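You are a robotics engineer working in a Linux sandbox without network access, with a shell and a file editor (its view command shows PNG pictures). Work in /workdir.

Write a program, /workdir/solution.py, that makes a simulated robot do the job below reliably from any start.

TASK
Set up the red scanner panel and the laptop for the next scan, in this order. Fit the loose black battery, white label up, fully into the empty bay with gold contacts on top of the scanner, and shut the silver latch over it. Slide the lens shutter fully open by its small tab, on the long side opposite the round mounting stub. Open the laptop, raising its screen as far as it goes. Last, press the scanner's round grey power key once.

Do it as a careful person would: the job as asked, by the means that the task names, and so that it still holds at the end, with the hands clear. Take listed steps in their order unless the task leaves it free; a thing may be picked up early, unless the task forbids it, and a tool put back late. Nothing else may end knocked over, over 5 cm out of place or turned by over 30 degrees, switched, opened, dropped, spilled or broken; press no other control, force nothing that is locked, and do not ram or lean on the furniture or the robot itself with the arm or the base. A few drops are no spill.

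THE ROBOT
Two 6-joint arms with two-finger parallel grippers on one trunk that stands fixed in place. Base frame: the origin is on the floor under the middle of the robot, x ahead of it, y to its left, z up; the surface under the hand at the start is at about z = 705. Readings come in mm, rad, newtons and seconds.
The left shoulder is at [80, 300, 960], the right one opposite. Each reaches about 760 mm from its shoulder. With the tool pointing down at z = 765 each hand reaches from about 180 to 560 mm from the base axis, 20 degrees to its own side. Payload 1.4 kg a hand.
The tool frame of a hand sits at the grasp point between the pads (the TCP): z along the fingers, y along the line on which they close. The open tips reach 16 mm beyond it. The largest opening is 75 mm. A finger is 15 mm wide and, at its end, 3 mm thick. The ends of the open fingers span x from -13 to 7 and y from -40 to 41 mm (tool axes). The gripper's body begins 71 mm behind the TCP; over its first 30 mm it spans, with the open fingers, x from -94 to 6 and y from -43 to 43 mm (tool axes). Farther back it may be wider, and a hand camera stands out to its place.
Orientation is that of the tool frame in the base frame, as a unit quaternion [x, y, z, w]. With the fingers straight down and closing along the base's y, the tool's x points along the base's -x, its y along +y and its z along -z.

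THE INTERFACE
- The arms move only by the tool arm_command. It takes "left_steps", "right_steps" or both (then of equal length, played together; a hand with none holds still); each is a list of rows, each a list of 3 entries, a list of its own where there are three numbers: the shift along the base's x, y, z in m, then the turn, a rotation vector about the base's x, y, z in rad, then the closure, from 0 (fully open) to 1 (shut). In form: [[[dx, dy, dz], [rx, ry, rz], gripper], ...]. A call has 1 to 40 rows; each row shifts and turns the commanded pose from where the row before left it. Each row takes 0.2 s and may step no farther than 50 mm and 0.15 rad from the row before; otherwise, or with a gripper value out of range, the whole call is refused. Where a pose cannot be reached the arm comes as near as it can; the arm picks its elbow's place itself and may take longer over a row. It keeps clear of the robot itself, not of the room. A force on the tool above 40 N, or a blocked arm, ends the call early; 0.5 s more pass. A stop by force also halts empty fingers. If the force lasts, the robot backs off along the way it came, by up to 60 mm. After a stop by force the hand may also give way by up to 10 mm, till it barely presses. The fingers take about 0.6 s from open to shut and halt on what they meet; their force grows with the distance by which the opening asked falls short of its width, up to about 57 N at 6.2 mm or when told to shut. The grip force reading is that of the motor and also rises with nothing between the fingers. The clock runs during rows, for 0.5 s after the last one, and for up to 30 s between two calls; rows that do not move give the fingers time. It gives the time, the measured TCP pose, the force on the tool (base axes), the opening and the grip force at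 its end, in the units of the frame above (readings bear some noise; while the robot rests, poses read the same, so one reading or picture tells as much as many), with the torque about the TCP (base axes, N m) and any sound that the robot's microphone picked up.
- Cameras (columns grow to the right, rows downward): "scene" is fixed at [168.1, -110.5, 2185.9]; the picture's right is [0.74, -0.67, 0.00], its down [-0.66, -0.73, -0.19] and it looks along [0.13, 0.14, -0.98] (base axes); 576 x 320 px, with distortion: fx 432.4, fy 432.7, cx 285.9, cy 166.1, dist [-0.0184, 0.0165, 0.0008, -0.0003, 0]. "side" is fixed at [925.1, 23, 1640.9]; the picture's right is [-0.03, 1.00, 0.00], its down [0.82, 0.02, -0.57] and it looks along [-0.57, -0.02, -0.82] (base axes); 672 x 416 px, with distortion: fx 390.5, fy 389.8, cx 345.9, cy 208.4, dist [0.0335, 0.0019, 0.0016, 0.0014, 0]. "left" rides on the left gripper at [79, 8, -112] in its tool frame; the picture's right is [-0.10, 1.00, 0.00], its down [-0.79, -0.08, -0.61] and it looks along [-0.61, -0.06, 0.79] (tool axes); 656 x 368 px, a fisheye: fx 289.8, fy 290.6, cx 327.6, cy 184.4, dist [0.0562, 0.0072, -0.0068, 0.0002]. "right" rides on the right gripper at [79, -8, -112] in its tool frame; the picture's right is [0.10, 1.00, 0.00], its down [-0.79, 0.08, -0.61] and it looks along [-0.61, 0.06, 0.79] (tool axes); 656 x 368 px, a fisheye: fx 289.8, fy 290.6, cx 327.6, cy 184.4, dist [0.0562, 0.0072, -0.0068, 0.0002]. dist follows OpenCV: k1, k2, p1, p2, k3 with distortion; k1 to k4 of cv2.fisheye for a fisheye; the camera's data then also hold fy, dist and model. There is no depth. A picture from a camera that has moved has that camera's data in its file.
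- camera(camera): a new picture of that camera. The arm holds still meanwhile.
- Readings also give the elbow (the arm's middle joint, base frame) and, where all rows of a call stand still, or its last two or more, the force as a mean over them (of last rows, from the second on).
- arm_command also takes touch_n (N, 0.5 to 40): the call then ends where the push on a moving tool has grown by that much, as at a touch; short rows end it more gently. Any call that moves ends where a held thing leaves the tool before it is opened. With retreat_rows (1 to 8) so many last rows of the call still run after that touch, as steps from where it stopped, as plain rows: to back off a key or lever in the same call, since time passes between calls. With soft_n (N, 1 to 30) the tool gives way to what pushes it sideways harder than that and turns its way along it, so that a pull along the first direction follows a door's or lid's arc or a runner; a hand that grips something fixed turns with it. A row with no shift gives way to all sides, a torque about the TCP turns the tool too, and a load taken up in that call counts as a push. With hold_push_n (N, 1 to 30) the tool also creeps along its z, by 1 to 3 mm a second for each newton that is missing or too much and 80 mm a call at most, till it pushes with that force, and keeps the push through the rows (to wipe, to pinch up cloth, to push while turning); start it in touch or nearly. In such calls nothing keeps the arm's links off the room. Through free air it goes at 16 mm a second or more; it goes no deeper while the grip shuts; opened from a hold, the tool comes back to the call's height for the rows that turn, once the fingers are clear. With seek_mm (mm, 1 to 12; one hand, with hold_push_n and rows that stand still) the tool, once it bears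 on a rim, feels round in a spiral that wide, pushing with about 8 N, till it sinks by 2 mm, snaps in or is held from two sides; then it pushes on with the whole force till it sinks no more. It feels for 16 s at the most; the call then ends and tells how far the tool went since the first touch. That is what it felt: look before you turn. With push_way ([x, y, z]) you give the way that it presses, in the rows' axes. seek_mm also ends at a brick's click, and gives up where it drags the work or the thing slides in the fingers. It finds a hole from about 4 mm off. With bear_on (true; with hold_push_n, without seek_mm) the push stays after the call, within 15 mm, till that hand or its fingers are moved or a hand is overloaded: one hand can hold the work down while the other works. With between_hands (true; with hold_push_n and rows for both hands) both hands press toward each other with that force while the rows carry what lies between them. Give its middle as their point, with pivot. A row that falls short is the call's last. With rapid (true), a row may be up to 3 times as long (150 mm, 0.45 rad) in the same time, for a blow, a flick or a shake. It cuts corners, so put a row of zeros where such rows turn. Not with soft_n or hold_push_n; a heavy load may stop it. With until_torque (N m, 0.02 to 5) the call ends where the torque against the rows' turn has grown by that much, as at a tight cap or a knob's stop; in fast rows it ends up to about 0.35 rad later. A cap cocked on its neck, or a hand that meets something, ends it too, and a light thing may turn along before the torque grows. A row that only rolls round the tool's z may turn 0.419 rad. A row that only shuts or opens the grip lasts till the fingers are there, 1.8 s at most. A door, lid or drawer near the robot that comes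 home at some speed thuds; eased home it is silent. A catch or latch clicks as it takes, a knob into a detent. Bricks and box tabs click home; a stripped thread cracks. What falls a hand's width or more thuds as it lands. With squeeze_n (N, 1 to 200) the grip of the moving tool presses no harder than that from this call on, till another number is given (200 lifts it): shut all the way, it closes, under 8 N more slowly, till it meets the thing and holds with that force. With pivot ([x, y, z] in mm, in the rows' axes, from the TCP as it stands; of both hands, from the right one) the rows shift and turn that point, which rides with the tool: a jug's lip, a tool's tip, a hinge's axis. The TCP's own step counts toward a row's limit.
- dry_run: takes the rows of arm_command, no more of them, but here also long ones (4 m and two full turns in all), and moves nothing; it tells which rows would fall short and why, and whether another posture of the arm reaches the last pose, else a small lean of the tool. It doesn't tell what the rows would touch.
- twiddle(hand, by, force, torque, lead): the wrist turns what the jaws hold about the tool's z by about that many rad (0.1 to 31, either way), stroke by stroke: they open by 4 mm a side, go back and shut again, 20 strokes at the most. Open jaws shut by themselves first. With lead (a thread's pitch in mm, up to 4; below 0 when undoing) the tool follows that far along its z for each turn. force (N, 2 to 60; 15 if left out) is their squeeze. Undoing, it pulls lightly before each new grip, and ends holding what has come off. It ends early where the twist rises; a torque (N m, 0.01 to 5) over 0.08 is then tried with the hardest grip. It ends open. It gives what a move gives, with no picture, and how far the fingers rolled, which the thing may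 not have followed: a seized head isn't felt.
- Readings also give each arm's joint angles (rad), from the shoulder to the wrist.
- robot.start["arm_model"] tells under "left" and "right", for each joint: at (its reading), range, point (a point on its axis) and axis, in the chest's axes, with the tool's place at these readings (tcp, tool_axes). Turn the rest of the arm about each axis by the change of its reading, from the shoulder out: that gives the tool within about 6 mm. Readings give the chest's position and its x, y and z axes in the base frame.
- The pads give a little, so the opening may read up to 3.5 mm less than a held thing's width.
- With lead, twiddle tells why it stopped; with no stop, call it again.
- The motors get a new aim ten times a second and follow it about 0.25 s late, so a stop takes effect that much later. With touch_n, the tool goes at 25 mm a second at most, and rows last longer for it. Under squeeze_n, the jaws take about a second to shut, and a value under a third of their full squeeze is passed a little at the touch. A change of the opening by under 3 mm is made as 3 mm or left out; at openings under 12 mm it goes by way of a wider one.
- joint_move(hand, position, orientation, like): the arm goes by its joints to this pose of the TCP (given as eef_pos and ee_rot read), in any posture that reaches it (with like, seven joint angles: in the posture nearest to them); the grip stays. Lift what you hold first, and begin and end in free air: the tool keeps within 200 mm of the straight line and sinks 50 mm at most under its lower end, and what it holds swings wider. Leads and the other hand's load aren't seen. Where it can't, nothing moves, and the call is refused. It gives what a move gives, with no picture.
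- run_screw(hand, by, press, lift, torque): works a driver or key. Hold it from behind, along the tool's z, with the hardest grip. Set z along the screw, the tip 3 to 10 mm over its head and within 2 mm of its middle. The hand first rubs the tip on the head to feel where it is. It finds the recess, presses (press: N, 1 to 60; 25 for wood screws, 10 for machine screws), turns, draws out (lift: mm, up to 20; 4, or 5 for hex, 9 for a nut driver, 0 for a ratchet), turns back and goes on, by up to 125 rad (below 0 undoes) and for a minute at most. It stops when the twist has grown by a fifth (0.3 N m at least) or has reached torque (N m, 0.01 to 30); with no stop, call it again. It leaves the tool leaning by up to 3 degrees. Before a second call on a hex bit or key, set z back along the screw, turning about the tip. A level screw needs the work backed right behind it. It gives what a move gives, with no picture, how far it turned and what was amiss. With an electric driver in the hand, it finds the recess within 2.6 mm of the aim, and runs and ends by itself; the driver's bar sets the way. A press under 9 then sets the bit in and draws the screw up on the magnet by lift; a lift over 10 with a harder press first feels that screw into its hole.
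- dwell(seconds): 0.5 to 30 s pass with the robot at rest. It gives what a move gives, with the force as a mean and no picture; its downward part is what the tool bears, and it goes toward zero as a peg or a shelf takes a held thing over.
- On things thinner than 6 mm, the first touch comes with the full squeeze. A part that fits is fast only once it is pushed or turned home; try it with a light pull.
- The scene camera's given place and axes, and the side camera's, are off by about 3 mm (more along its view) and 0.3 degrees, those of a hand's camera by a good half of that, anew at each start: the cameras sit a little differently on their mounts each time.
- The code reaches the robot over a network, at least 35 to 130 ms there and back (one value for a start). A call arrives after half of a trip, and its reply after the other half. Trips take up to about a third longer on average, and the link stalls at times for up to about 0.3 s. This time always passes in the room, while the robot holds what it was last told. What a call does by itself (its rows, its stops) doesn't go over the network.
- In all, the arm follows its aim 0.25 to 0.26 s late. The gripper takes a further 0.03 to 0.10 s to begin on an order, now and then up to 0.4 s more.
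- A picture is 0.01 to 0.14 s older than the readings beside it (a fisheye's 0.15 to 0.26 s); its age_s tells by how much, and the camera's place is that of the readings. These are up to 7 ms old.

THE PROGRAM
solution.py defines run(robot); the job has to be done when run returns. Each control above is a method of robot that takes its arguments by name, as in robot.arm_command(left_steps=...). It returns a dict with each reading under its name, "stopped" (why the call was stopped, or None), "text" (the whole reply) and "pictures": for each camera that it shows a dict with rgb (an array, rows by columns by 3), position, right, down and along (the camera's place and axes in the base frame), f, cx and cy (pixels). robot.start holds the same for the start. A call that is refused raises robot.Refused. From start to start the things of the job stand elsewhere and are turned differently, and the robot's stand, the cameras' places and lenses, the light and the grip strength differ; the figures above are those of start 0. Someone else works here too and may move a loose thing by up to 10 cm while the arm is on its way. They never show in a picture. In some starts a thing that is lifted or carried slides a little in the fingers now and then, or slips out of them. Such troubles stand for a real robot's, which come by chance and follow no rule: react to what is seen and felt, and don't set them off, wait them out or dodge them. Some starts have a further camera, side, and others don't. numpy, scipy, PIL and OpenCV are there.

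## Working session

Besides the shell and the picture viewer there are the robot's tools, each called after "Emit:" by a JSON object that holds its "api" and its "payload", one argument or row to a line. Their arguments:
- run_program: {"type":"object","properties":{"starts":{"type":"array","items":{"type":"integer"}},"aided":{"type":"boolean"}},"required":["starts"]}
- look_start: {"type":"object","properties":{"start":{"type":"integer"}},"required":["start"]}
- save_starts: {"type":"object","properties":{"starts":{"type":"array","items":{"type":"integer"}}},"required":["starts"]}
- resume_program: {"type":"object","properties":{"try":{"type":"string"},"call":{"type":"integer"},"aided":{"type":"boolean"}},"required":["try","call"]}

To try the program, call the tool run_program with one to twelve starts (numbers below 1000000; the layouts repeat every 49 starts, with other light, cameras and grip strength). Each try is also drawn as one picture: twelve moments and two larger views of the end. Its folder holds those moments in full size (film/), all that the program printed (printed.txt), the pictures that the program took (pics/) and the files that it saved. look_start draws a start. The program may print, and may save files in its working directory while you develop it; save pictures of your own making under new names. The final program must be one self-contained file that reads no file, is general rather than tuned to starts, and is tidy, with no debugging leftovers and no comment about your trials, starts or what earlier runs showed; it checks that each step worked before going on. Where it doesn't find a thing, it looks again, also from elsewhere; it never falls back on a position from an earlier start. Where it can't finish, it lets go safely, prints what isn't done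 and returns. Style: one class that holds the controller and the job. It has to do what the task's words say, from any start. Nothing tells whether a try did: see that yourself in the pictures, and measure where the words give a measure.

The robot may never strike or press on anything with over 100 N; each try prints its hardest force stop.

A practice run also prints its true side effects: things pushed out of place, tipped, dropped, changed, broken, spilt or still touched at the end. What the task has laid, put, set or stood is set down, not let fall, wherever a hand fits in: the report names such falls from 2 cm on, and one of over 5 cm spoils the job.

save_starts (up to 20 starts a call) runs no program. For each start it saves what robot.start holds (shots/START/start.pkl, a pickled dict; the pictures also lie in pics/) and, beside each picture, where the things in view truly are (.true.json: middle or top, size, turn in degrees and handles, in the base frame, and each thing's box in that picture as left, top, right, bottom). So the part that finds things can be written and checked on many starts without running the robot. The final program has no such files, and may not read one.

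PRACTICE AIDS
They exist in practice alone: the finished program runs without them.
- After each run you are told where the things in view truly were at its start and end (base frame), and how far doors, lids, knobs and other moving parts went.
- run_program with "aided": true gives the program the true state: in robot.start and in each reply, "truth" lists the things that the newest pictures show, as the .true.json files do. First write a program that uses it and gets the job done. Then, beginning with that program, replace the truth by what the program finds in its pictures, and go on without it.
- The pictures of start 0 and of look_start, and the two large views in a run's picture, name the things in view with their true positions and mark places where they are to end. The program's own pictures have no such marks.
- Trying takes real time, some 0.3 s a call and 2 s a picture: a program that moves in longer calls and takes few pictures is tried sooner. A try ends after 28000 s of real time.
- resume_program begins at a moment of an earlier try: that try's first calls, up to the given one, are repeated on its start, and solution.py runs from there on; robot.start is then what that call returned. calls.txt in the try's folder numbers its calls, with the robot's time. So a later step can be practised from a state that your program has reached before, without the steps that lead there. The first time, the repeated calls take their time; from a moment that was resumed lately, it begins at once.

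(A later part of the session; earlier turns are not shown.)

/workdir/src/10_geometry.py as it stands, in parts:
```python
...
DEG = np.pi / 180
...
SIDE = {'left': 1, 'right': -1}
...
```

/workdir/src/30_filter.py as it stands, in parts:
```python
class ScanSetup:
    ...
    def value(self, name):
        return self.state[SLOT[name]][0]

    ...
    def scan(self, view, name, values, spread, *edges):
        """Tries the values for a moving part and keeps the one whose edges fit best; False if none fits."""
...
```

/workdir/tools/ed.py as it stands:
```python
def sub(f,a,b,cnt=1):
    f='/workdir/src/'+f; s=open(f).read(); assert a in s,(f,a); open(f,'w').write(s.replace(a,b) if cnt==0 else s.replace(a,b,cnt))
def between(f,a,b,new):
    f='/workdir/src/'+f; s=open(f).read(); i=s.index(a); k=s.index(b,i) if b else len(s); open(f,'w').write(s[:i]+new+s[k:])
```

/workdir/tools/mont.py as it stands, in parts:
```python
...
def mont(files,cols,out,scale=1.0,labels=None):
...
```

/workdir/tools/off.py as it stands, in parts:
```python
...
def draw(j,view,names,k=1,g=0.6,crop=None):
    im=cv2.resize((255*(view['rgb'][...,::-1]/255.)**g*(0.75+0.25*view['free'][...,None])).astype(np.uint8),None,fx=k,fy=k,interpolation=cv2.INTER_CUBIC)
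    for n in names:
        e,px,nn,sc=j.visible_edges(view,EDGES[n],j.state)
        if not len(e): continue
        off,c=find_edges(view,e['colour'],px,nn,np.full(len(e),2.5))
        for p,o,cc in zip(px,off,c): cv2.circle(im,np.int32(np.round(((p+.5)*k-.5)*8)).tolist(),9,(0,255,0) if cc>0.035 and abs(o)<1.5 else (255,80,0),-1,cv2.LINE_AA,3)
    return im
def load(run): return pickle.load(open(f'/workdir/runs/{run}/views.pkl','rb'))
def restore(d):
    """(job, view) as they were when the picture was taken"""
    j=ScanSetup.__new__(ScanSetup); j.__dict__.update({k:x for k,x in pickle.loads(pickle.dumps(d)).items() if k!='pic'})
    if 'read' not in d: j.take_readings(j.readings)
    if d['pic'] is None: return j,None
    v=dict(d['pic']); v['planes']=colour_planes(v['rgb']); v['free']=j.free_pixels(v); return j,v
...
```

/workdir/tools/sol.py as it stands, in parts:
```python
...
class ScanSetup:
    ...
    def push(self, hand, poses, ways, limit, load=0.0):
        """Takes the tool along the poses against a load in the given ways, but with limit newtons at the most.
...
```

```bash
cd /workdir; tools/pr "" 150 | grep -v "side ('laptop',) 0.00"
```

```text
/workdir/runs/017_start0
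  detect scene scanner True
  see 1 side ('scanner',) 0.86 121 True
  detect scene laptop True
  see 1 side ('battery',) 1.00 36 True
STEP open_laptop 8.5
  see 4 scene ('laptop',) 0.86 25 True
  scan lid True 1.00 63 value 30.5
       laptop [715.7 168.4 -87.2] TRUE 30.0 [714.0, 168.0] -87.0 0
lid 30.5 laptop [715.7 168.4 704.9   0.    0.  -87.2] t14
plan_drag 3.0s
drag laptop left hold [ -80.  -217.7  170.9   10.9 -144.6  -82.7] way [ 0.34 -0.94  0.  ] to [ 28.6 -52.5   0.    0.    0.   17.2] t14
  see 5 left ('scanner',) 0.95 104 True
  see 6 left ('screen',) 0.00 0 False
push 4/3 of 92 8.0 N soft 1.5 l t35 err [ 2.  -2.3  0.9] [-0.  -0.2 -1. ] F [8.4, 4.4, -3.6] w 11.8 56.8
push 4/12 of 92 7.3 N soft 1.5 l t37 err [ 1.7 -3.1  1.1] [-0.2 -0.3 -0.8] F [8.4, 7.0, -7.4] w 11.8 57.4
push 5/7 of 92 12.3 N soft 1.5 l t38 err [ 2.  -3.   1.2] [-0.2 -0.3 -1.1] F [11.4, 7.4, -7.3] w 11.8 56.9
push 5/8 of 92 15.2 N soft 1.5 l t39 err [ 2.  -3.5  1.4] [-0.2 -0.3 -1.1] F [17.2, 7.5, -6.8] w 11.8 57.4
push 9/8 of 92 18.7 N soft 1.5 l t40 err [ 2.1 -2.8  0.8] [ 0.  -0.3 -1.2] F [14.7, 9.1, -8.4] w 12.2 56.9
push 19/17 of 92 18.0 N soft 1.6 l t41 err [ 1.4 -1.8 -0.2] [ 0.2 -0.4 -0.9] F [15.0, 6.4, -9.6] w 12.2 56.8
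push 37/35 of 92 16.8 N soft 1.8 l t43 err [ 0.6 -0.7 -0.3] [ 0.2 -0.1 -0.7] F [13.1, 6.5, -8.0] w 12.2 57.1
push 52/53 of 92 15.7 N soft 2.0 l t44 err [-0.2  0.7 -2.3] [ 0.5  0.  -0.3] F [5.0, 13.7, -4.8] w 12.2 56.8
push 64/68 of 92 16.2 N soft 2.1 l t46 err [-1.9  1.8 -3.3] [0.6 0.6 0.4] F [9.2, 13.4, -7.4] w 12.5 57.0
push 77/80 of 92 18.1 N soft 2.2 l t47 err [-3.7  3.4 -4.6] [0.9 0.7 0.6] F [8.5, 16.0, -7.2] w 12.5 56.9
push 81/82 of 92 19.5 N soft 2.2 l t48 err [-4.4  3.7 -3.8] [1.1 0.7 0.7] F [8.5, 16.7, -7.0] w 12.5 57.4
push 85/84 of 92 19.9 N soft 2.3 l t50 err [-4.6  4.5 -3. ] [1.3 0.6 0.4] F [6.6, 16.8, -6.8] w 12.2 57.3
push 87/88 of 92 19.5 N soft 2.3 l t51 err [-5.1  4.  -2.5] [1.4 0.8 0.7] F [3.1, 19.7, -6.3] w 12.2 57.5
push 90/90 of 92 19.9 N soft 2.3 l t52 err [-4.9  5.  -2.1] [1.4 0.7 0.5] F [6.1, 17.2, -7.4] w 12.2 56.8
push 92/92 of 92 19.9 N soft 2.3 l t53 err [-4.9  5.2 -2.1] [1.5 0.6 0.4] F [7.3, 17.7, -7.1] w 12.2 57.5
  see 9 scene ('laptop',) 0.97 39 True
  scan lid True 1.00 61 value 29.2
       laptop [656.2 146.6 -73.2] TRUE 28.9 [653.0, 144.0] -73.0 0
dragged [ 16.5 -55.5   0.1   0.   -0.   14. ] guess [ 28.6 -52.5  -0.    0.   -0.   17.2]; from home [ 16.5 -55.5   0.1   0.   -0.   14. ] t61
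stroke left [29. 98.] [-120.  -242.    -6.1    4.5 -103.4 -145.6] t61
push 0/3 of 294 4.6 N soft 5.1 l t71 err [ 0.3  1.  -0.8] [0.4 0.7 0. ] F [-4.5, -1.5, -5.8] w 0.0 28.9
push 0/3 of 294 6.7 N soft 5.2 l t73 err [ 0.6  1.1 -0.2] [ 0.4  0.7 -0. ] F [-5.9, -1.5, -8.9] w 0.0 29.5
push 4/3 of 294 8.8 N soft 5.1 l t74 err [ 1.5  2.7 -0.9] [0.2 0.2 0.1] F [-7.5, -0.7, -9.5] w 0.0 29.1
push 9/12 of 294 8.6 N soft 5.2 l t75 err [ 2.6  4.8 -2.4] [ 0.2  0.9 -0.1] F [-4.6, -1.5, -10.2] w 0.0 29.0
push 10/19 of 294 9.2 N soft 5.2 l t76 err [ 2.5  5.  -1.8] [ 0.9  2.  -0.3] F [-6.5, -1.7, -11.8] w 0.0 28.9
push 20/13 of 294 12.4 N soft 5.0 l t78 err [ 2.7  5.  -2.2] [-0.3 -0.4  0.2] F [-3.5, -0.8, -10.4] w 0.0 28.9
push 37/36 of 294 11.0 N soft 4.8 l t79 err [ 2.6  4.5 -2.4] [ 0.  -0.1  0.2] F [-7.0, -0.6, -10.9] w 0.0 28.9
push 54/53 of 294 10.8 N soft 4.6 l t80 err [ 2.   4.6 -2.8] [-0. -0. -0.] F [-5.5, -1.6, -10.6] w 0.0 28.6
push 70/70 of 294 10.6 N soft 4.4 l t82 err [ 1.8  4.4 -2.9] [-0.1  0.1 -0. ] F [-6.3, -1.9, -10.5] w 0.0 29.1
push 87/86 of 294 10.6 N soft 4.1 l t83 err [ 1.5  4.4 -3.3] [ 0.1  0.  -0.2] F [-5.4, -2.7, -9.8] w 0.0 28.6
push 105/103 of 294 10.3 N soft 3.8 l t84 err [ 1.4  2.7 -3. ] [-0.2 -0.5 -0.4] F [-7.7, -2.4, -7.2] w 0.0 28.6
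push 122/121 of 294 9.8 N soft 3.5 l t86 err [ 1.9  2.2 -2.8] [-0.2  0.1 -0.4] F [-10.8, -0.4, -3.8] w 0.0 28.8
push 139/138 of 294 9.5 N soft 3.2 l t87 err [ 1.1  2.4 -2.8] [-0.1  0.4 -0.6] F [-11.1, 0.0, -3.3] w 0.0 29.5
push 155/155 of 294 9.2 N soft 2.9 l t88 err [ 1.   2.  -2.9] [-0.4  0.6 -0.8] F [-10.5, -0.9, -3.3] w 0.0 29.3
push 171/171 of 294 9.2 N soft 2.5 l t90 err [ 1.   1.9 -2.6] [-0.2  0.4 -0.6] F [-11.7, -0.9, -2.3] w 0.0 29.4
push 188/187 of 294 9.2 N soft 2.2 l t91 err [ 0.6  1.6 -2.6] [-0.6  0.3 -0.7] F [-11.1, -0.6, -2.3] w 0.0 28.8
push 205/204 of 294 8.7 N soft 1.9 l t92 err [ 0.6  1.5 -2.8] [-0.6 -0.  -1. ] F [-11.4, 0.1, -1.6] w 0.0 29.3
push 221/221 of 294 8.2 N soft 1.6 l t93 err [ 0.5  1.4 -2.5] [-0.3  0.2 -0.7] F [-11.9, 0.4, -1.4] w 0.0 29.4
push 239/237 of 294 8.2 N soft 1.4 l t95 err [-0.1  0.9 -2.3] [-0.5 -0.  -0.7] F [-11.3, 0.3, -1.4] w 0.0 29.0
push 256/255 of 294 6.7 N soft 1.2 l t96 err [ 0.   0.8 -2.5] [-0.5  0.1 -0.5] F [-13.4, -0.7, -0.6] w 0.0 29.1
push 273/272 of 294 5.9 N soft 1.1 l t98 err [-0.5  0.2 -2.2] [-0.3  0.3 -0.2] F [-12.8, -0.1, -0.8] w 0.0 28.8
push 284/284 of 294 5.0 N soft 1.1 l t99 err [-0.2  0.6 -2.3] [-0.3  0.1 -0.3] F [-13.3, 0.2, -0.3] w 0.0 28.8
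push 287/287 of 294 5.0 N soft 1.1 l t100 err [ 0.  0. -2.] [-0.3  0.4 -0.1] F [-9.6, -0.8, 0.3] w 0.0 29.1
push 290/290 of 294 5.0 N soft 1.1 l t101 err [-0.7 -0.  -2.1] [-0.2  0.4 -0.1] F [-14.0, 0.2, -0.4] w 0.0 29.3
push 292/293 of 294 5.0 N soft 1.1 l t102 err [ 0.   0.1 -2.3] [-0.3  0.2 -0.3] F [-11.9, -0.6, 0.6] w 0.0 28.9
push 294/294 of 294 5.9 N soft 1.1 l t103 err [ 0.3  0.2 -2.2] [-0.4  0.  -0.4] F [-6.4, -1.7, 1.3] w 0.0 29.3
  see 11 scene ('laptop',) 1.00 37 True
lid by tip 97.8 t104
  see 14 scene ('laptop',) 0.94 51 True
  see 14 side ('laptop',) 0.95 61 True
  scan lid False 0.80 49 value 97.8
       laptop [659.5 147.7 -74.5] TRUE 97.9 [656.0, 147.0] -74.0 0
  see 17 scene ('laptop',) 0.97 56 True
  see 17 side ('laptop',) 0.95 61 True
  scan lid True 0.90 55 value 95.6
       laptop [660.1 147.5 -74.4] TRUE 97.9 [656.0, 147.0] -74.0 0
lid 95.6 laptop [660.1 147.5 704.6   0.   -0.  -74.4] t112
stroke left [ 96. 133.] [-180.  -135.    -4.    -4.4   -4.4   -0.6] t112
push 3/3 of 87 5.3 N soft 0.6 l t123 err [-0.8  5.1  3.2] [ 0.1 -0.6  0.6] F [-13.1, -0.9, 3.6] w 0.0 29.2
push 10/9 of 87 5.3 N soft 0.5 l t124 err [-1.   4.7  3.1] [ 0.  -0.3  0.4] F [-10.5, -1.7, 4.2] w 0.0 29.5
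push 23/24 of 87 3.4 N soft 0.6 l t125 err [-0.3  4.6  2.8] [ 0.1 -0.6  0.8] F [-11.6, -1.1, 3.5] w 0.0 29.3
push 39/39 of 87 5.1 N soft 1.1 l t126 err [-0.8  4.9  2.5] [ 0.3 -0.2  0.8] F [-9.1, -1.8, 4.8] w 0.0 28.7
push 55/55 of 87 5.1 N soft 2.1 l t128 err [-0.9  5.4  1.5] [ 0.1 -0.2  0.4] F [-11.8, -0.9, 3.9] w 0.0 29.0
push 72/71 of 87 5.1 N soft 3.7 l t129 err [-1.3  5.4  0.7] [ 0.2 -0.1  0.6] F [-10.0, -1.6, 5.5] w 0.0 28.9
push 77/77 of 87 4.8 N soft 4.2 l t131 err [-1.2  5.5  0.2] [0.1 0.1 0.4] F [-10.2, -1.8, 5.3] w 0.0 29.4
push 79/80 of 87 4.8 N soft 4.5 l t132 err [0.1 4.3 1.1] [ 0.2 -0.1  0.3] F [-15.5, -0.4, 7.1] w 0.0 29.1
push 81/82 of 87 5.0 N soft 4.7 l t133 err [0.4 4.2 2.3] [ 0.2 -0.3  0.2] F [-14.6, -1.7, 7.1] w 0.0 29.0
push 81/84 of 87 5.2 N soft 4.8 l t134 err [1.3 3.9 2. ] [ 0.2 -0.3  0.1] F [-14.3, -1.6, 6.8] w 0.0 28.7
push 82/84 of 87 7.4 N soft 4.9 l t135 err [0.7 4.2 2.1] [ 0.3 -0.4  0.3] F [-5.0, -2.0, 5.3] w 0.0 29.4
push 83/85 of 87 9.3 N soft 5.0 l t137 err [0.4 4.4 1.8] [ 0.2 -0.2  0.3] F [-13.8, -2.8, 9.4] w 0.0 29.2
push 84/86 of 87 11.2 N soft 5.1 l t138 err [0.1 4.6 0.9] [ 0.1 -0.1  0.4] F [-12.9, -2.4, 10.7] w 0.0 28.7
  !! left 140.1 stopped in row 4 (left hand): the arm was blocked (hand on something outside); the commanded pose is now the measured one 
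  see 19 scene ('laptop',) 0.98 60 True
  see 19 side ('laptop',) 0.95 56 True
lid by tip 126.8 t141
  see 22 scene ('laptop',) 0.98 49 True
  see 22 side ('laptop',) 0.95 58 True
  scan lid True 0.93 57 value 129.0
       laptop [662.8 151.2 -75.6] TRUE 129.9 [659.0, 150.0] -76.0 0
lid 129.0 laptop [662.8 151.2 704.6   0.   -0.  -75.6] t146
-> True
STEP <lambda> 146.5
plan_drag 0.2s
drag laptop left hold [ -92.3 -300.    26.8   36.2  134.9   86. ] way [-0.26  0.97  0.  ] to [ -5.8  39.5   0.    0.    0.  -13.3] t146
  see 23 left ('screen',) 1.00 22 False
push 3/3 of 74 8.0 N soft 3.6 l t159 err [-2.   1.1 -0.4] [0.6 0.3 0.7] F [-10.9, -5.7, -0.8] w 0.0 29.1
push 3/9 of 74 8.0 N soft 3.8 l t160 err [-1.4  2.1 -0.5] [ 0.7  0.4 -1.3] F [-15.5, -6.6, 1.4] w 0.0 29.1
push 4/6 of 74 11.1 N soft 3.7 l t162 err [-2.   1.4  0.4] [-0.   0.3 -0.6] F [-14.5, -3.5, -3.6] w 0.0 29.4
push 7/7 of 74 13.1 N soft 3.7 l t163 err [-2.4  2.   0.5] [0.3 0.2 0.4] F [-14.0, -3.4, 3.5] w 0.0 28.9
push 13/13 of 74 13.1 N soft 3.7 l t164 err [-2.8  2.1  0.8] [0.7 0.1 1. ] F [-16.9, -5.9, 1.0] w 0.0 29.1
push 21/25 of 74 13.1 N soft 4.0 l t165 err [-2.5  2.4  0.9] [ 0.5  0.4 -0.9] F [-18.8, -7.0, 2.2] w 0.0 28.3
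push 29/37 of 74 14.1 N soft 4.2 l t167 err [-2.6  2.8  1.3] [ 0.3  0.4 -2.4] F [-21.8, -6.3, 3.8] w 0.0 28.9
push 40/45 of 74 16.0 N soft 4.3 l t168 err [-2.4  2.6  1.5] [ 0.2  0.3 -1.6] F [-27.1, -6.1, 7.6] w 0.0 29.4
push 52/56 of 74 17.2 N soft 4.3 l t170 err [-2.5  2.8  2.4] [-0.  -0.  -1.5] F [-24.6, -5.1, 4.8] w 0.0 28.7
push 63/64 of 74 18.1 N soft 4.3 l t171 err [-2.7  3.4  3.1] [ 0.4 -0.1  0. ] F [-24.1, -6.8, -0.4] w 0.0 29.1
push 69/66 of 74 18.4 N soft 4.3 l t172 err [-3.2  3.1  3.5] [ 0.3 -0.1  1.3] F [-22.7, -4.7, -0.1] w 0.0 28.7
push 74/72 of 74 17.7 N soft 4.3 l t173 err [-2.3  3.8  3.3] [ 0.1 -0.2  1.2] F [-21.4, -3.9, 1.5] w 0.0 29.6
  see 26 scene ('laptop',) 0.97 34 True
  see 26 side ('laptop',) 0.95 57 True
  scan lid True 0.98 59 value 129.5
       laptop [704.5 173.9 -85.4] TRUE 130.0 [701.0, 175.0] -85.0 0
dragged [-10.8  40.7   0.    0.   -0.   -9.8] guess [ -5.8  39.5   0.    0.    0.  -13.3]; from home [ -5.8 -12.1  -0.2   0.   -0.    1.8] t181
-> True
  see 29 scene ('laptop',) 1.00 28 True
  see 29 side ('laptop',) 0.95 52 True
  scan lid True 0.96 47 value 129.4
       laptop [703.4 174.2 -85.4] TRUE 130.0 [701.0, 175.0] -85.0 0
  see 32 scene ('laptop',) 0.94 46 True
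  see 32 side ('laptop',) 0.95 60 True
  scan lid True 1.00 60 value 129.8
       laptop [701.1 175.6 -85.4] TRUE 130.0 [701.0, 175.0] -85.0 0
  see 35 scene ('laptop',) 1.00 30 True
  see 35 side ('laptop',) 0.94 51 True
  scan lid True 0.98 59 value 129.5
       laptop [700.9 175.8 -85.4] TRUE 130.0 [701.0, 175.0] -85.0 0
```

```bash
cd /workdir
tools/py <<'E'
V=load('017_start0')
print([(i,v['pic']['name']) for i,v in enumerate(V) if v['pic'] is not None and v['pic']['name'] in SIDE])
ims=[]
for i in (12,15,30,33):
    j,v=restore(V[i+3] if 0 else V[i]); jj,_=restore(V[i+2]); j.state=jj.state; j.spread=jj.spread; j.anchor=jj.anchor
    j.scan(v,'lid',[j.value('lid')],2*DEG,'screen')
    ims.append(draw(j,v,['laptop','screen'],k=1.15,g=0.55))
mont(ims,2,'/workdir/v/a.png')
E
```

```text
[(2, 'left'), (5, 'left'), (6, 'left'), (7, 'left'), (12, 'left'), (15, 'left'), (20, 'left'), (23, 'left'), (24, 'left'), (27, 'left'), (30, 'left'), (33, 'left')]
```

View /workdir/v/a.png

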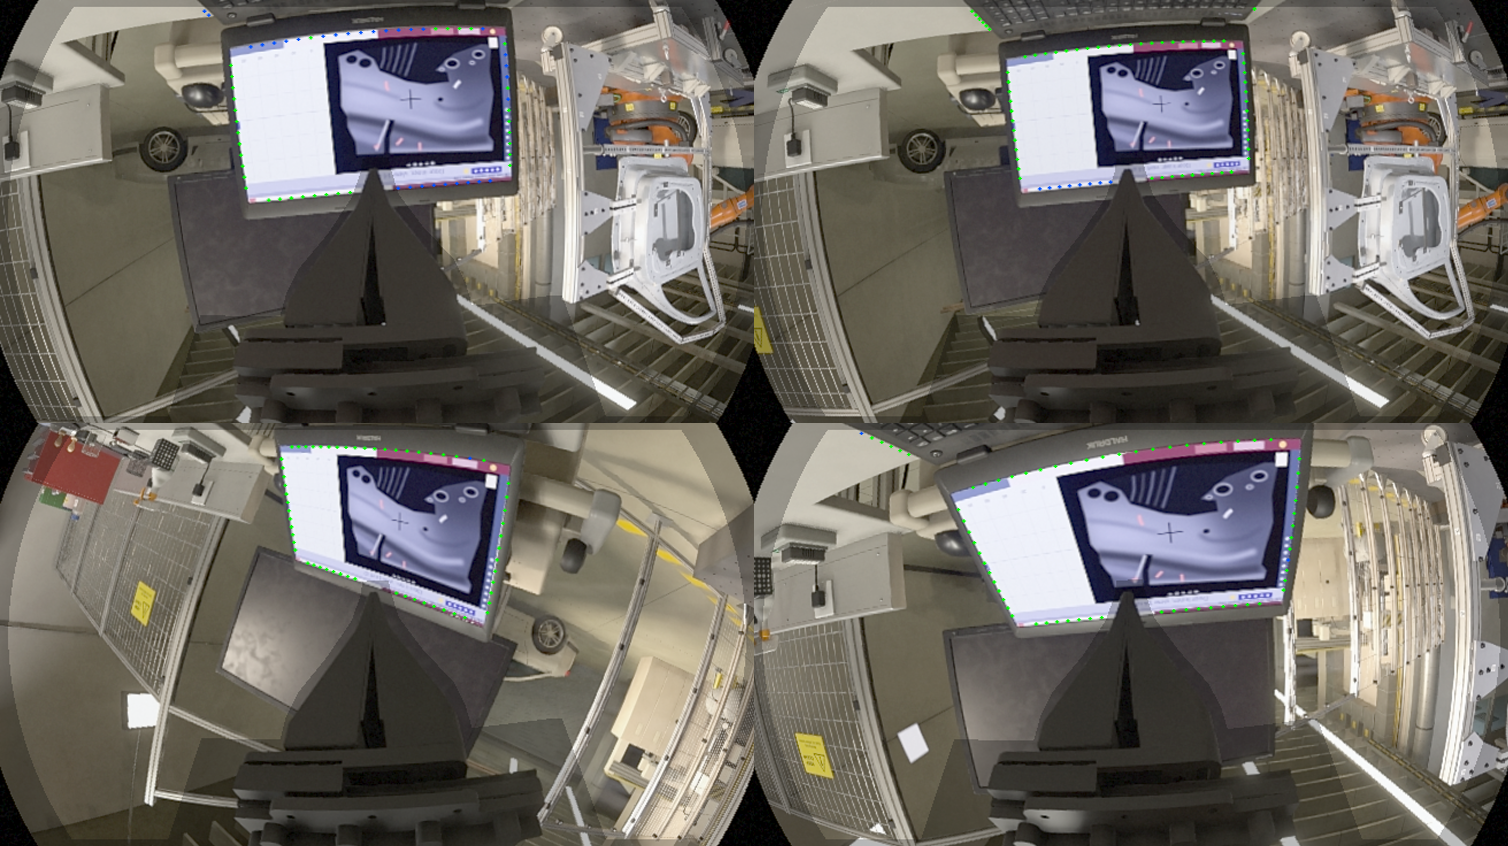

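```bash
cd /workdir; wc -l src/*.py tools/*.py; cat tools/build.sh; cat src/00*.py src/10_geometry.py
```

```text
   290 src/10_geometry.py
   186 src/20_vision.py
   276 src/30_filter.py
   227 src/40_motion.py
    90 src/50_find.py
   177 src/60_battery.py
    89 src/70_controls.py
    85 src/75_laptop.py
   123 src/80_drag.py
   107 tools/ba.py
    24 tools/cal.py
    13 tools/crop.py
    70 tools/dbg.py
     4 tools/ed.py
    47 tools/explib.py
    41 tools/feas.py
    51 tools/kin.py
    31 tools/local.py
    14 tools/mont.py
    39 tools/off.py
    15 tools/ortho.py
    39 tools/plans.py
  1543 tools/sol.py
    10 tools/tab.py
     7 tools/truth.py
    42 tools/vis.py
     7 tools/zoom.py
  3647 total
#!/bin/bash
# build.sh [experiment]: concatenates src/*.py (and the debug class plus an experiment) into solution.py
cd /workdir; cat src/*.py > tools/sol.py
if [ -n "$1" ]; then cat src/*.py tools/dbg.py $1 > solution.py; else cp tools/sol.py solution.py; fi
python3 -m py_compile solution.py
"""Sets up the scanner panel and the laptop: battery, latch, shutter, lid, power key.

Lengths are in mm, angles in rad, poses are 4 x 4 frames in the robot's base frame. One
Kalman filter holds the places of the things and the errors of the arms and cameras; each
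picture corrects it by a fit of the things' edges. Moves are chosen from many candidates
by reach and clearance, and each step is checked in a picture before the next begins.
"""
from contextlib import contextmanager

import cv2
import numpy as np
from scipy.interpolate import interp1d
from scipy.sparse.csgraph import dijkstra
from scipy.spatial.transform import Rotation

DEG = np.pi / 180
TABLE = 705.0
SIDE = {'left': 1, 'right': -1}
OTHER = {'left': 'right', 'right': 'left'}


# ------------------------------------------------------------------------------ frames

def shift(x=0.0, y=0.0, z=0.0):
    """Frames moved by x, y and z, which may be arrays."""
    frames = np.zeros(np.broadcast(x, y, z).shape + (4, 4)) + np.eye(4)
    frames[..., 0, 3], frames[..., 1, 3], frames[..., 2, 3] = x, y, z
    return frames


def at(points):
    """Frames moved to the points."""
    return shift(*np.moveaxis(np.asarray(points, float), -1, 0))


def turn(axis, angle):
    """Frames turned about the axis 'x', 'y' or 'z'."""
    a, b = {'x': (1, 2), 'y': (2, 0), 'z': (0, 1)}[axis]
    frames = np.zeros(np.shape(angle) + (4, 4)) + np.eye(4)
    frames[..., a, a] = frames[..., b, b] = np.cos(angle)
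    frames[..., b, a] = np.sin(angle)
    frames[..., a, b] = -np.sin(angle)
    return frames


def twist(six):
    """Frames from a shift and three angles."""
    six = np.asarray(six, float)
    return at(six[..., :3]) @ turn('z', six[..., 5]) @ turn('y', six[..., 4]) @ turn('x', six[..., 3])


def inverse(frames):
    return np.linalg.inv(frames)


def carry(frames, points):
    """Points of a frame, seen from outside it."""
    points = np.asarray(points, float)
    if points.ndim == 1:
        return frames[..., :3, :3] @ points + frames[..., :3, 3]
    return points @ np.swapaxes(frames[..., :3, :3], -1, -2) + frames[..., None, :3, 3]


def rotation_between(start, end):
    """The rotation vector, in base axes, that turns one frame into another."""
    return Rotation.from_matrix(end[:3, :3] @ start[:3, :3].T).as_rotvec()


def heading(frame):
    return np.arctan2(frame[..., 1, 0], frame[..., 0, 0])


def wrap(angle):
    return (angle + np.pi) % (2 * np.pi) - np.pi


def norm(vectors):
    return np.linalg.norm(vectors, axis=-1)


def unit(vectors):
    return vectors / (norm(vectors)[..., None] + 1e-12)


def box_distance(points, low, high):
    beyond = np.maximum(np.maximum(low - points, points - high), 0)
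    return np.sqrt(np.einsum('...i,...i', beyond, beyond))


def box_rim(low, high):
    """Points round the upper rim of a box."""
    share = np.linspace(0, 1, int(max(np.subtract(high, low)) / 25) + 3)
    x, y = np.concatenate([grid(share, (0, 1)), grid((0, 1), share)], 1)
    return low + np.column_stack([x, y, np.full(len(x), 0.95)]) * np.subtract(high, low)


def grid(*axes):
    """All combinations of the axes' values, one flat array for each axis."""
    return [a.ravel() for a in np.meshgrid(*axes, indexing='ij')]


# --------------------------------------------------------------------------------- arm

LOWER = np.array([-2.583, -1.536, 0.035, -1.536, 0.035, -2.059])
UPPER = np.array([3.019, 2.059, 3.054, 1.536, 3.107, 2.059])
UPPER_ARM, FOREARM, WRIST, ELBOW_BEND = 264.0, 252.2, 73.8, 0.2403
PARK = np.array([-0.75, -0.55, 2.0, 0.92, np.pi / 2, 0.0])
SLACK = np.array([0.2, 0.7, 0.28, 0.3, 0.3, 0.27]) * DEG    # how far friction holds a joint behind its aim
STIFFNESS = np.array([80, 80, 80, 10, 10, 10]) * 1000.0       # N mm per rad
MOST_GIVE = 90.0    # an arm that is held farther behind its aim counts as blocked
JOINT_LEVER = np.array([450, 450, 350, 200, 200, 100])
TOOL = shift(44.0, 0.0, 166.3)
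DOWN = turn('y', np.pi)
TIP = shift(0.0, 0.0, 16.0)
OPEN = 75.0
CAMERA = shift(79, 0, -112) @ turn('y', -0.657) @ turn('z', np.pi / 2)
# A finger's outline: height along the tool, its back edge and its thickness.
FINGER = np.array([[16, -5, 3], [6, -13, 3.5], [-12, -28, 6.5], [-31, -47, 13.5],
                   [-46, -67, 21], [-55, -93, 23], [-72, -93, 24]])


def arm_frames(hand, q):
    """The frames of shoulder, elbow, wrist, hand and tool at the joint angles q."""
    s, q = SIDE[hand], np.moveaxis(np.asarray(q, float), -1, 0)
    shoulder = shift(60, 300 * s, 960) @ turn('z', -s * q[0]) @ shift(20) @ turn('y', q[1])
    elbow = shoulder @ shift(z=UPPER_ARM) @ turn('y', q[2] - ELBOW_BEND)
    wrist = elbow @ shift(z=FOREARM) @ turn('y', q[3] + ELBOW_BEND)
    palm = wrist @ shift(z=WRIST) @ turn('x', -s * (q[4] - np.pi / 2)) @ turn('z', -s * q[5])
    return shoulder, elbow, wrist, palm, palm @ TOOL


def forward(hand, q):
    return arm_frames(hand, q)[-1]


def backward(hand, poses):
    """The joint angles for tool poses; NaN where the arm is too short."""
    s = SIDE[hand]
    palm = shift(-60, -300 * s, -960) @ poses @ inverse(TOOL)
    swing = np.arctan2(palm[..., 1, 3], palm[..., 0, 3])
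    palm = turn('z', -swing) @ palm
    pitch = np.arctan2(palm[..., 0, 2], palm[..., 2, 2]) % (2 * np.pi)
    yaw = np.arcsin(np.clip(-palm[..., 1, 2], -1, 1))
    rest = turn('x', -yaw) @ turn('y', -pitch) @ palm
    roll = np.arctan2(rest[..., 1, 0], rest[..., 0, 0])
    out = palm[..., 0, 3] - 20 - WRIST * np.sin(pitch)
    up = palm[..., 2, 3] - WRIST * np.cos(pitch)
    cosine = (out ** 2 + up ** 2 - UPPER_ARM ** 2 - FOREARM ** 2) / (2 * UPPER_ARM * FOREARM)
    bend = np.arccos(np.where(np.abs(cosine) <= 1, cosine, np.nan))
    lift = np.arctan2(out, up) - np.arctan2(FOREARM * np.sin(bend), UPPER_ARM + FOREARM * np.cos(bend))
    return np.stack([-s * swing, lift, bend + ELBOW_BEND, pitch - lift - bend - ELBOW_BEND,
                     np.pi / 2 - s * yaw, -s * roll], -1)


def tip_slopes(hand, q):
    """How far the fingertips move for each joint's turn, in mm per rad."""
    tips = carry(forward(hand, q[..., None, :] + 1e-4 * np.eye(7, 6)), TIP[:3, 3])
    return (tips[..., :6, :] - tips[..., 6:, :]) / 1e-4


def softness(hand, q, ways):
    """How far the fingertips give under a force in the ways, in mm per N."""
    return (tip_slopes(hand, q) @ ways[..., None])[..., 0] ** 2 @ (1 / STIFFNESS)


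def finger_balls(width):
    """Balls (x, y, z, radius) in the tool frame that fill both fingers, those of the tips first."""
    balls = []
    for z in (14.5, 9, 2, -6, -14, -24, -36, -50, -62):
        back, thick = (np.interp(-z, -FINGER[:, 0], FINGER[:, k]) for k in (1, 2))
        r = thick / 2
        for x in np.linspace(6.5 - r, back + r, 3 if z > 0 else 5):
            balls += [[x, side * (width / 2 + r), z, r] for side in (1, -1)]
    return np.array(balls)


TIP_BALLS = finger_balls(0)[:18]
# The gripper's body, its motor and, last, the camera on its stalk.
HAND_BALLS = np.array([[x, y, -86, 15] for x in (-79, -56, -32, -9) for y in (-28, 0, 28)]
                      + [[-44, 0, -122, 36], [-44, 0, -166, 38], [20, 0, -132, 12], [50, 0, -128, 12],
                         [86, 0, -120, 22]], float)


def link_balls(frames):
    """Balls (x, y, z, radius) along the upper arm, the forearm and the wrist."""
    shoulder, elbow, wrist = frames[:3]
    centres = np.concatenate([carry(shoulder, [[0, 0, z] for z in (90, 150, 210, 264)]),
                              carry(elbow, [[0, 0, z] for z in (60, 120, 180, 252)]),
                              carry(wrist, [[0, 0, 37]])], -2)
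    radii = np.broadcast_to([38, 38, 42, 55, 45, 38, 35, 40, 34.0], centres.shape[:-1])
    return np.concatenate([centres, radii[..., None]], -1)


def leaning(leans, spin_step=15):
    """Tool orientations that lean from straight down by the given degrees."""
    rows = [(lean, way, spin) for lean in leans for way in range(0, 360, 20 if lean else 360)
            for spin in range(0, 360, spin_step)]
    lean, way, spin = np.array(rows).T * DEG
    return turn('z', way) @ turn('y', -lean) @ turn('z', spin) @ DOWN


def angle_between(a, b):
    return np.arccos(np.clip((unit(a) * unit(b)).sum(-1), -1, 1))


def tip_lead(turns, ways):
    """How far the shut fingers reach beyond the middle of their tips, by orientation and way."""
    return (carry(turns, TIP_BALLS[:, :3] - TIP[:3, 3]) @ np.transpose(ways) + TIP_BALLS[:, 3:]).max(-2)


def touching(points, ways, turns):
    """Poses of the shut hand, by orientation and point, whose tips bear on each point in its way."""
    return at(points - tip_lead(turns, ways)[..., None] * ways) @ turns[:, None] @ inverse(TIP)


def pinching(frame, pitches, depth):
    """Tool poses that close along the frame's y from above, with the tips depth below its origin."""
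    flip, pitch = grid((0, np.pi), np.array(pitches) * DEG)
    height = 16 * np.cos(pitch) + np.where(pitch > 0, 6.5, -5) * np.sin(pitch) - depth
    return frame @ shift(z=height) @ turn('z', flip) @ turn('y', -pitch) @ DOWN


# ------------------------------------------------------------------------------ things

# Each part is a box (part, frame that it rides on, low corner, high corner).
PARTS = [
    ('table', 'room', (-2000, -2000, 0), (2000, 2000, TABLE)),
    ('trunk', 'room', (-78, -430, 800), (163, 430, 862)),
    ('trunk', 'room', (-70, -30, 862), (-10, 30, 1400)),
    ('trunk', 'room', (20, 260, 862), (110, 340, 990)),
    ('trunk', 'room', (20, -340, 862), (110, -260, 990)),
    ('scanner', 'scanner', (-22, -160, 0), (123, 160, 71)),
    ('strip', 'scanner', (-68, -157, 0), (-22, 157, 69)),
    ('rim', 'scanner', (-68, 58, 60), (-22, 150, 75.5)),
    ('stub', 'scanner', (-121, -28, 7), (-68, 28, 63)),
    ('post', 'scanner', (-49, 48, 69), (-40, 57, 106)),
    ('bar', 'latch', (-6, -5.5, 99.5), (54, 5.5, 103.5)),
    ('fin', 'latch', (24, -3, 103), (54, 3, 117)),
    ('tab', 'shutter', (123, 7, 22), (140, 15, 52)),
    ('battery', 'battery', (-19, -42, 0), (19, 42, 30)),
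    ('base', 'laptop', (-204, -284, 0), (204, 6, 35)),
    ('plug', 'laptop', (-275, -220, 0), (-204, -185, 35)),
    ('lid', 'lid', (-204, -270, -3.5), (204, -7, 8.5)),
]
BAY = shift(-44.6, 104.3, 69.0)
LATCH_PIVOT = shift(-44.6, 52.6)
POWER_KEY = np.array([-39.6, -122.0, 71.0])
SHUTTER_TRAVEL = 34.0
HINGE = shift(z=40.0)
RED_TOP = 71.0
LID_STOP = 130 * DEG
RIDERS = {'scanner': ('scanner', 'latch', 'shutter'), 'laptop': ('laptop', 'lid'), 'battery': ('battery',)}
# The middle of a thing's friction on the table, and how widely that friction is spread.
FOOTING = {'scanner': (shift(25, 0), 105), 'laptop': (shift(0, -130), 145)}


def battery_grasps():
    """Tool poses in the battery's frame, with the fingertips clear of the bay's rim, and how awkward each is."""
    poses = np.concatenate([pinching(shift(0, along, 30) @ turn('z', np.pi / 2), range(-30, 61, 10), 18)
                            for along in (-20, -10, 0, 10, 20)])
    pitch = np.arcsin(-poses[:, 2, 0])
    return poses, 8 * np.abs(pitch + 10 * DEG) + 25 * np.maximum(pitch - 25 * DEG, 0) + 0.25 * np.abs(poses[:, 1, 3])


GRASPS, GRASP_COST = battery_grasps()


def lid_moment(angle):
    """What it takes to raise the lid against its friction and its weight, in N mm."""
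    return 1250 + 700 * np.cos(angle)


def lid_ways(angles):
    """The ways to push the lid: square to it, but flatter while it is low, as the arms are soft upward."""
    return turn('x', -np.maximum(angles, 0.7 * angles + 27 * DEG))[:, :3, 2]


def slid(name, point, direction, steps):
    """A thing's poses, 10 mm apart and seen from the first, as a force at the point slides it over the table."""
    centre, radius = FOOTING[name]
    way, lever = turn('z', direction)[:3, 0], point - centre[:3, 3]
    half = turn('z', 5 * np.cross(lever, way)[2] / radius ** 2)
    step = centre @ half @ at(10 * way) @ half @ inverse(centre)
    return np.array([np.linalg.matrix_power(step, k) for k in range(steps + 1)])


def displacement(name, start, ends):
    """How far a thing is out of place, as a share of 50 mm and of 30 degrees."""
    change = inverse(start @ FOOTING[name][0]) @ ends @ FOOTING[name][0]
    return np.hypot(norm(change[..., :2, 3]) / 50, heading(change) / (30 * DEG))cat: 'src/00*.py': No such file or directory
```

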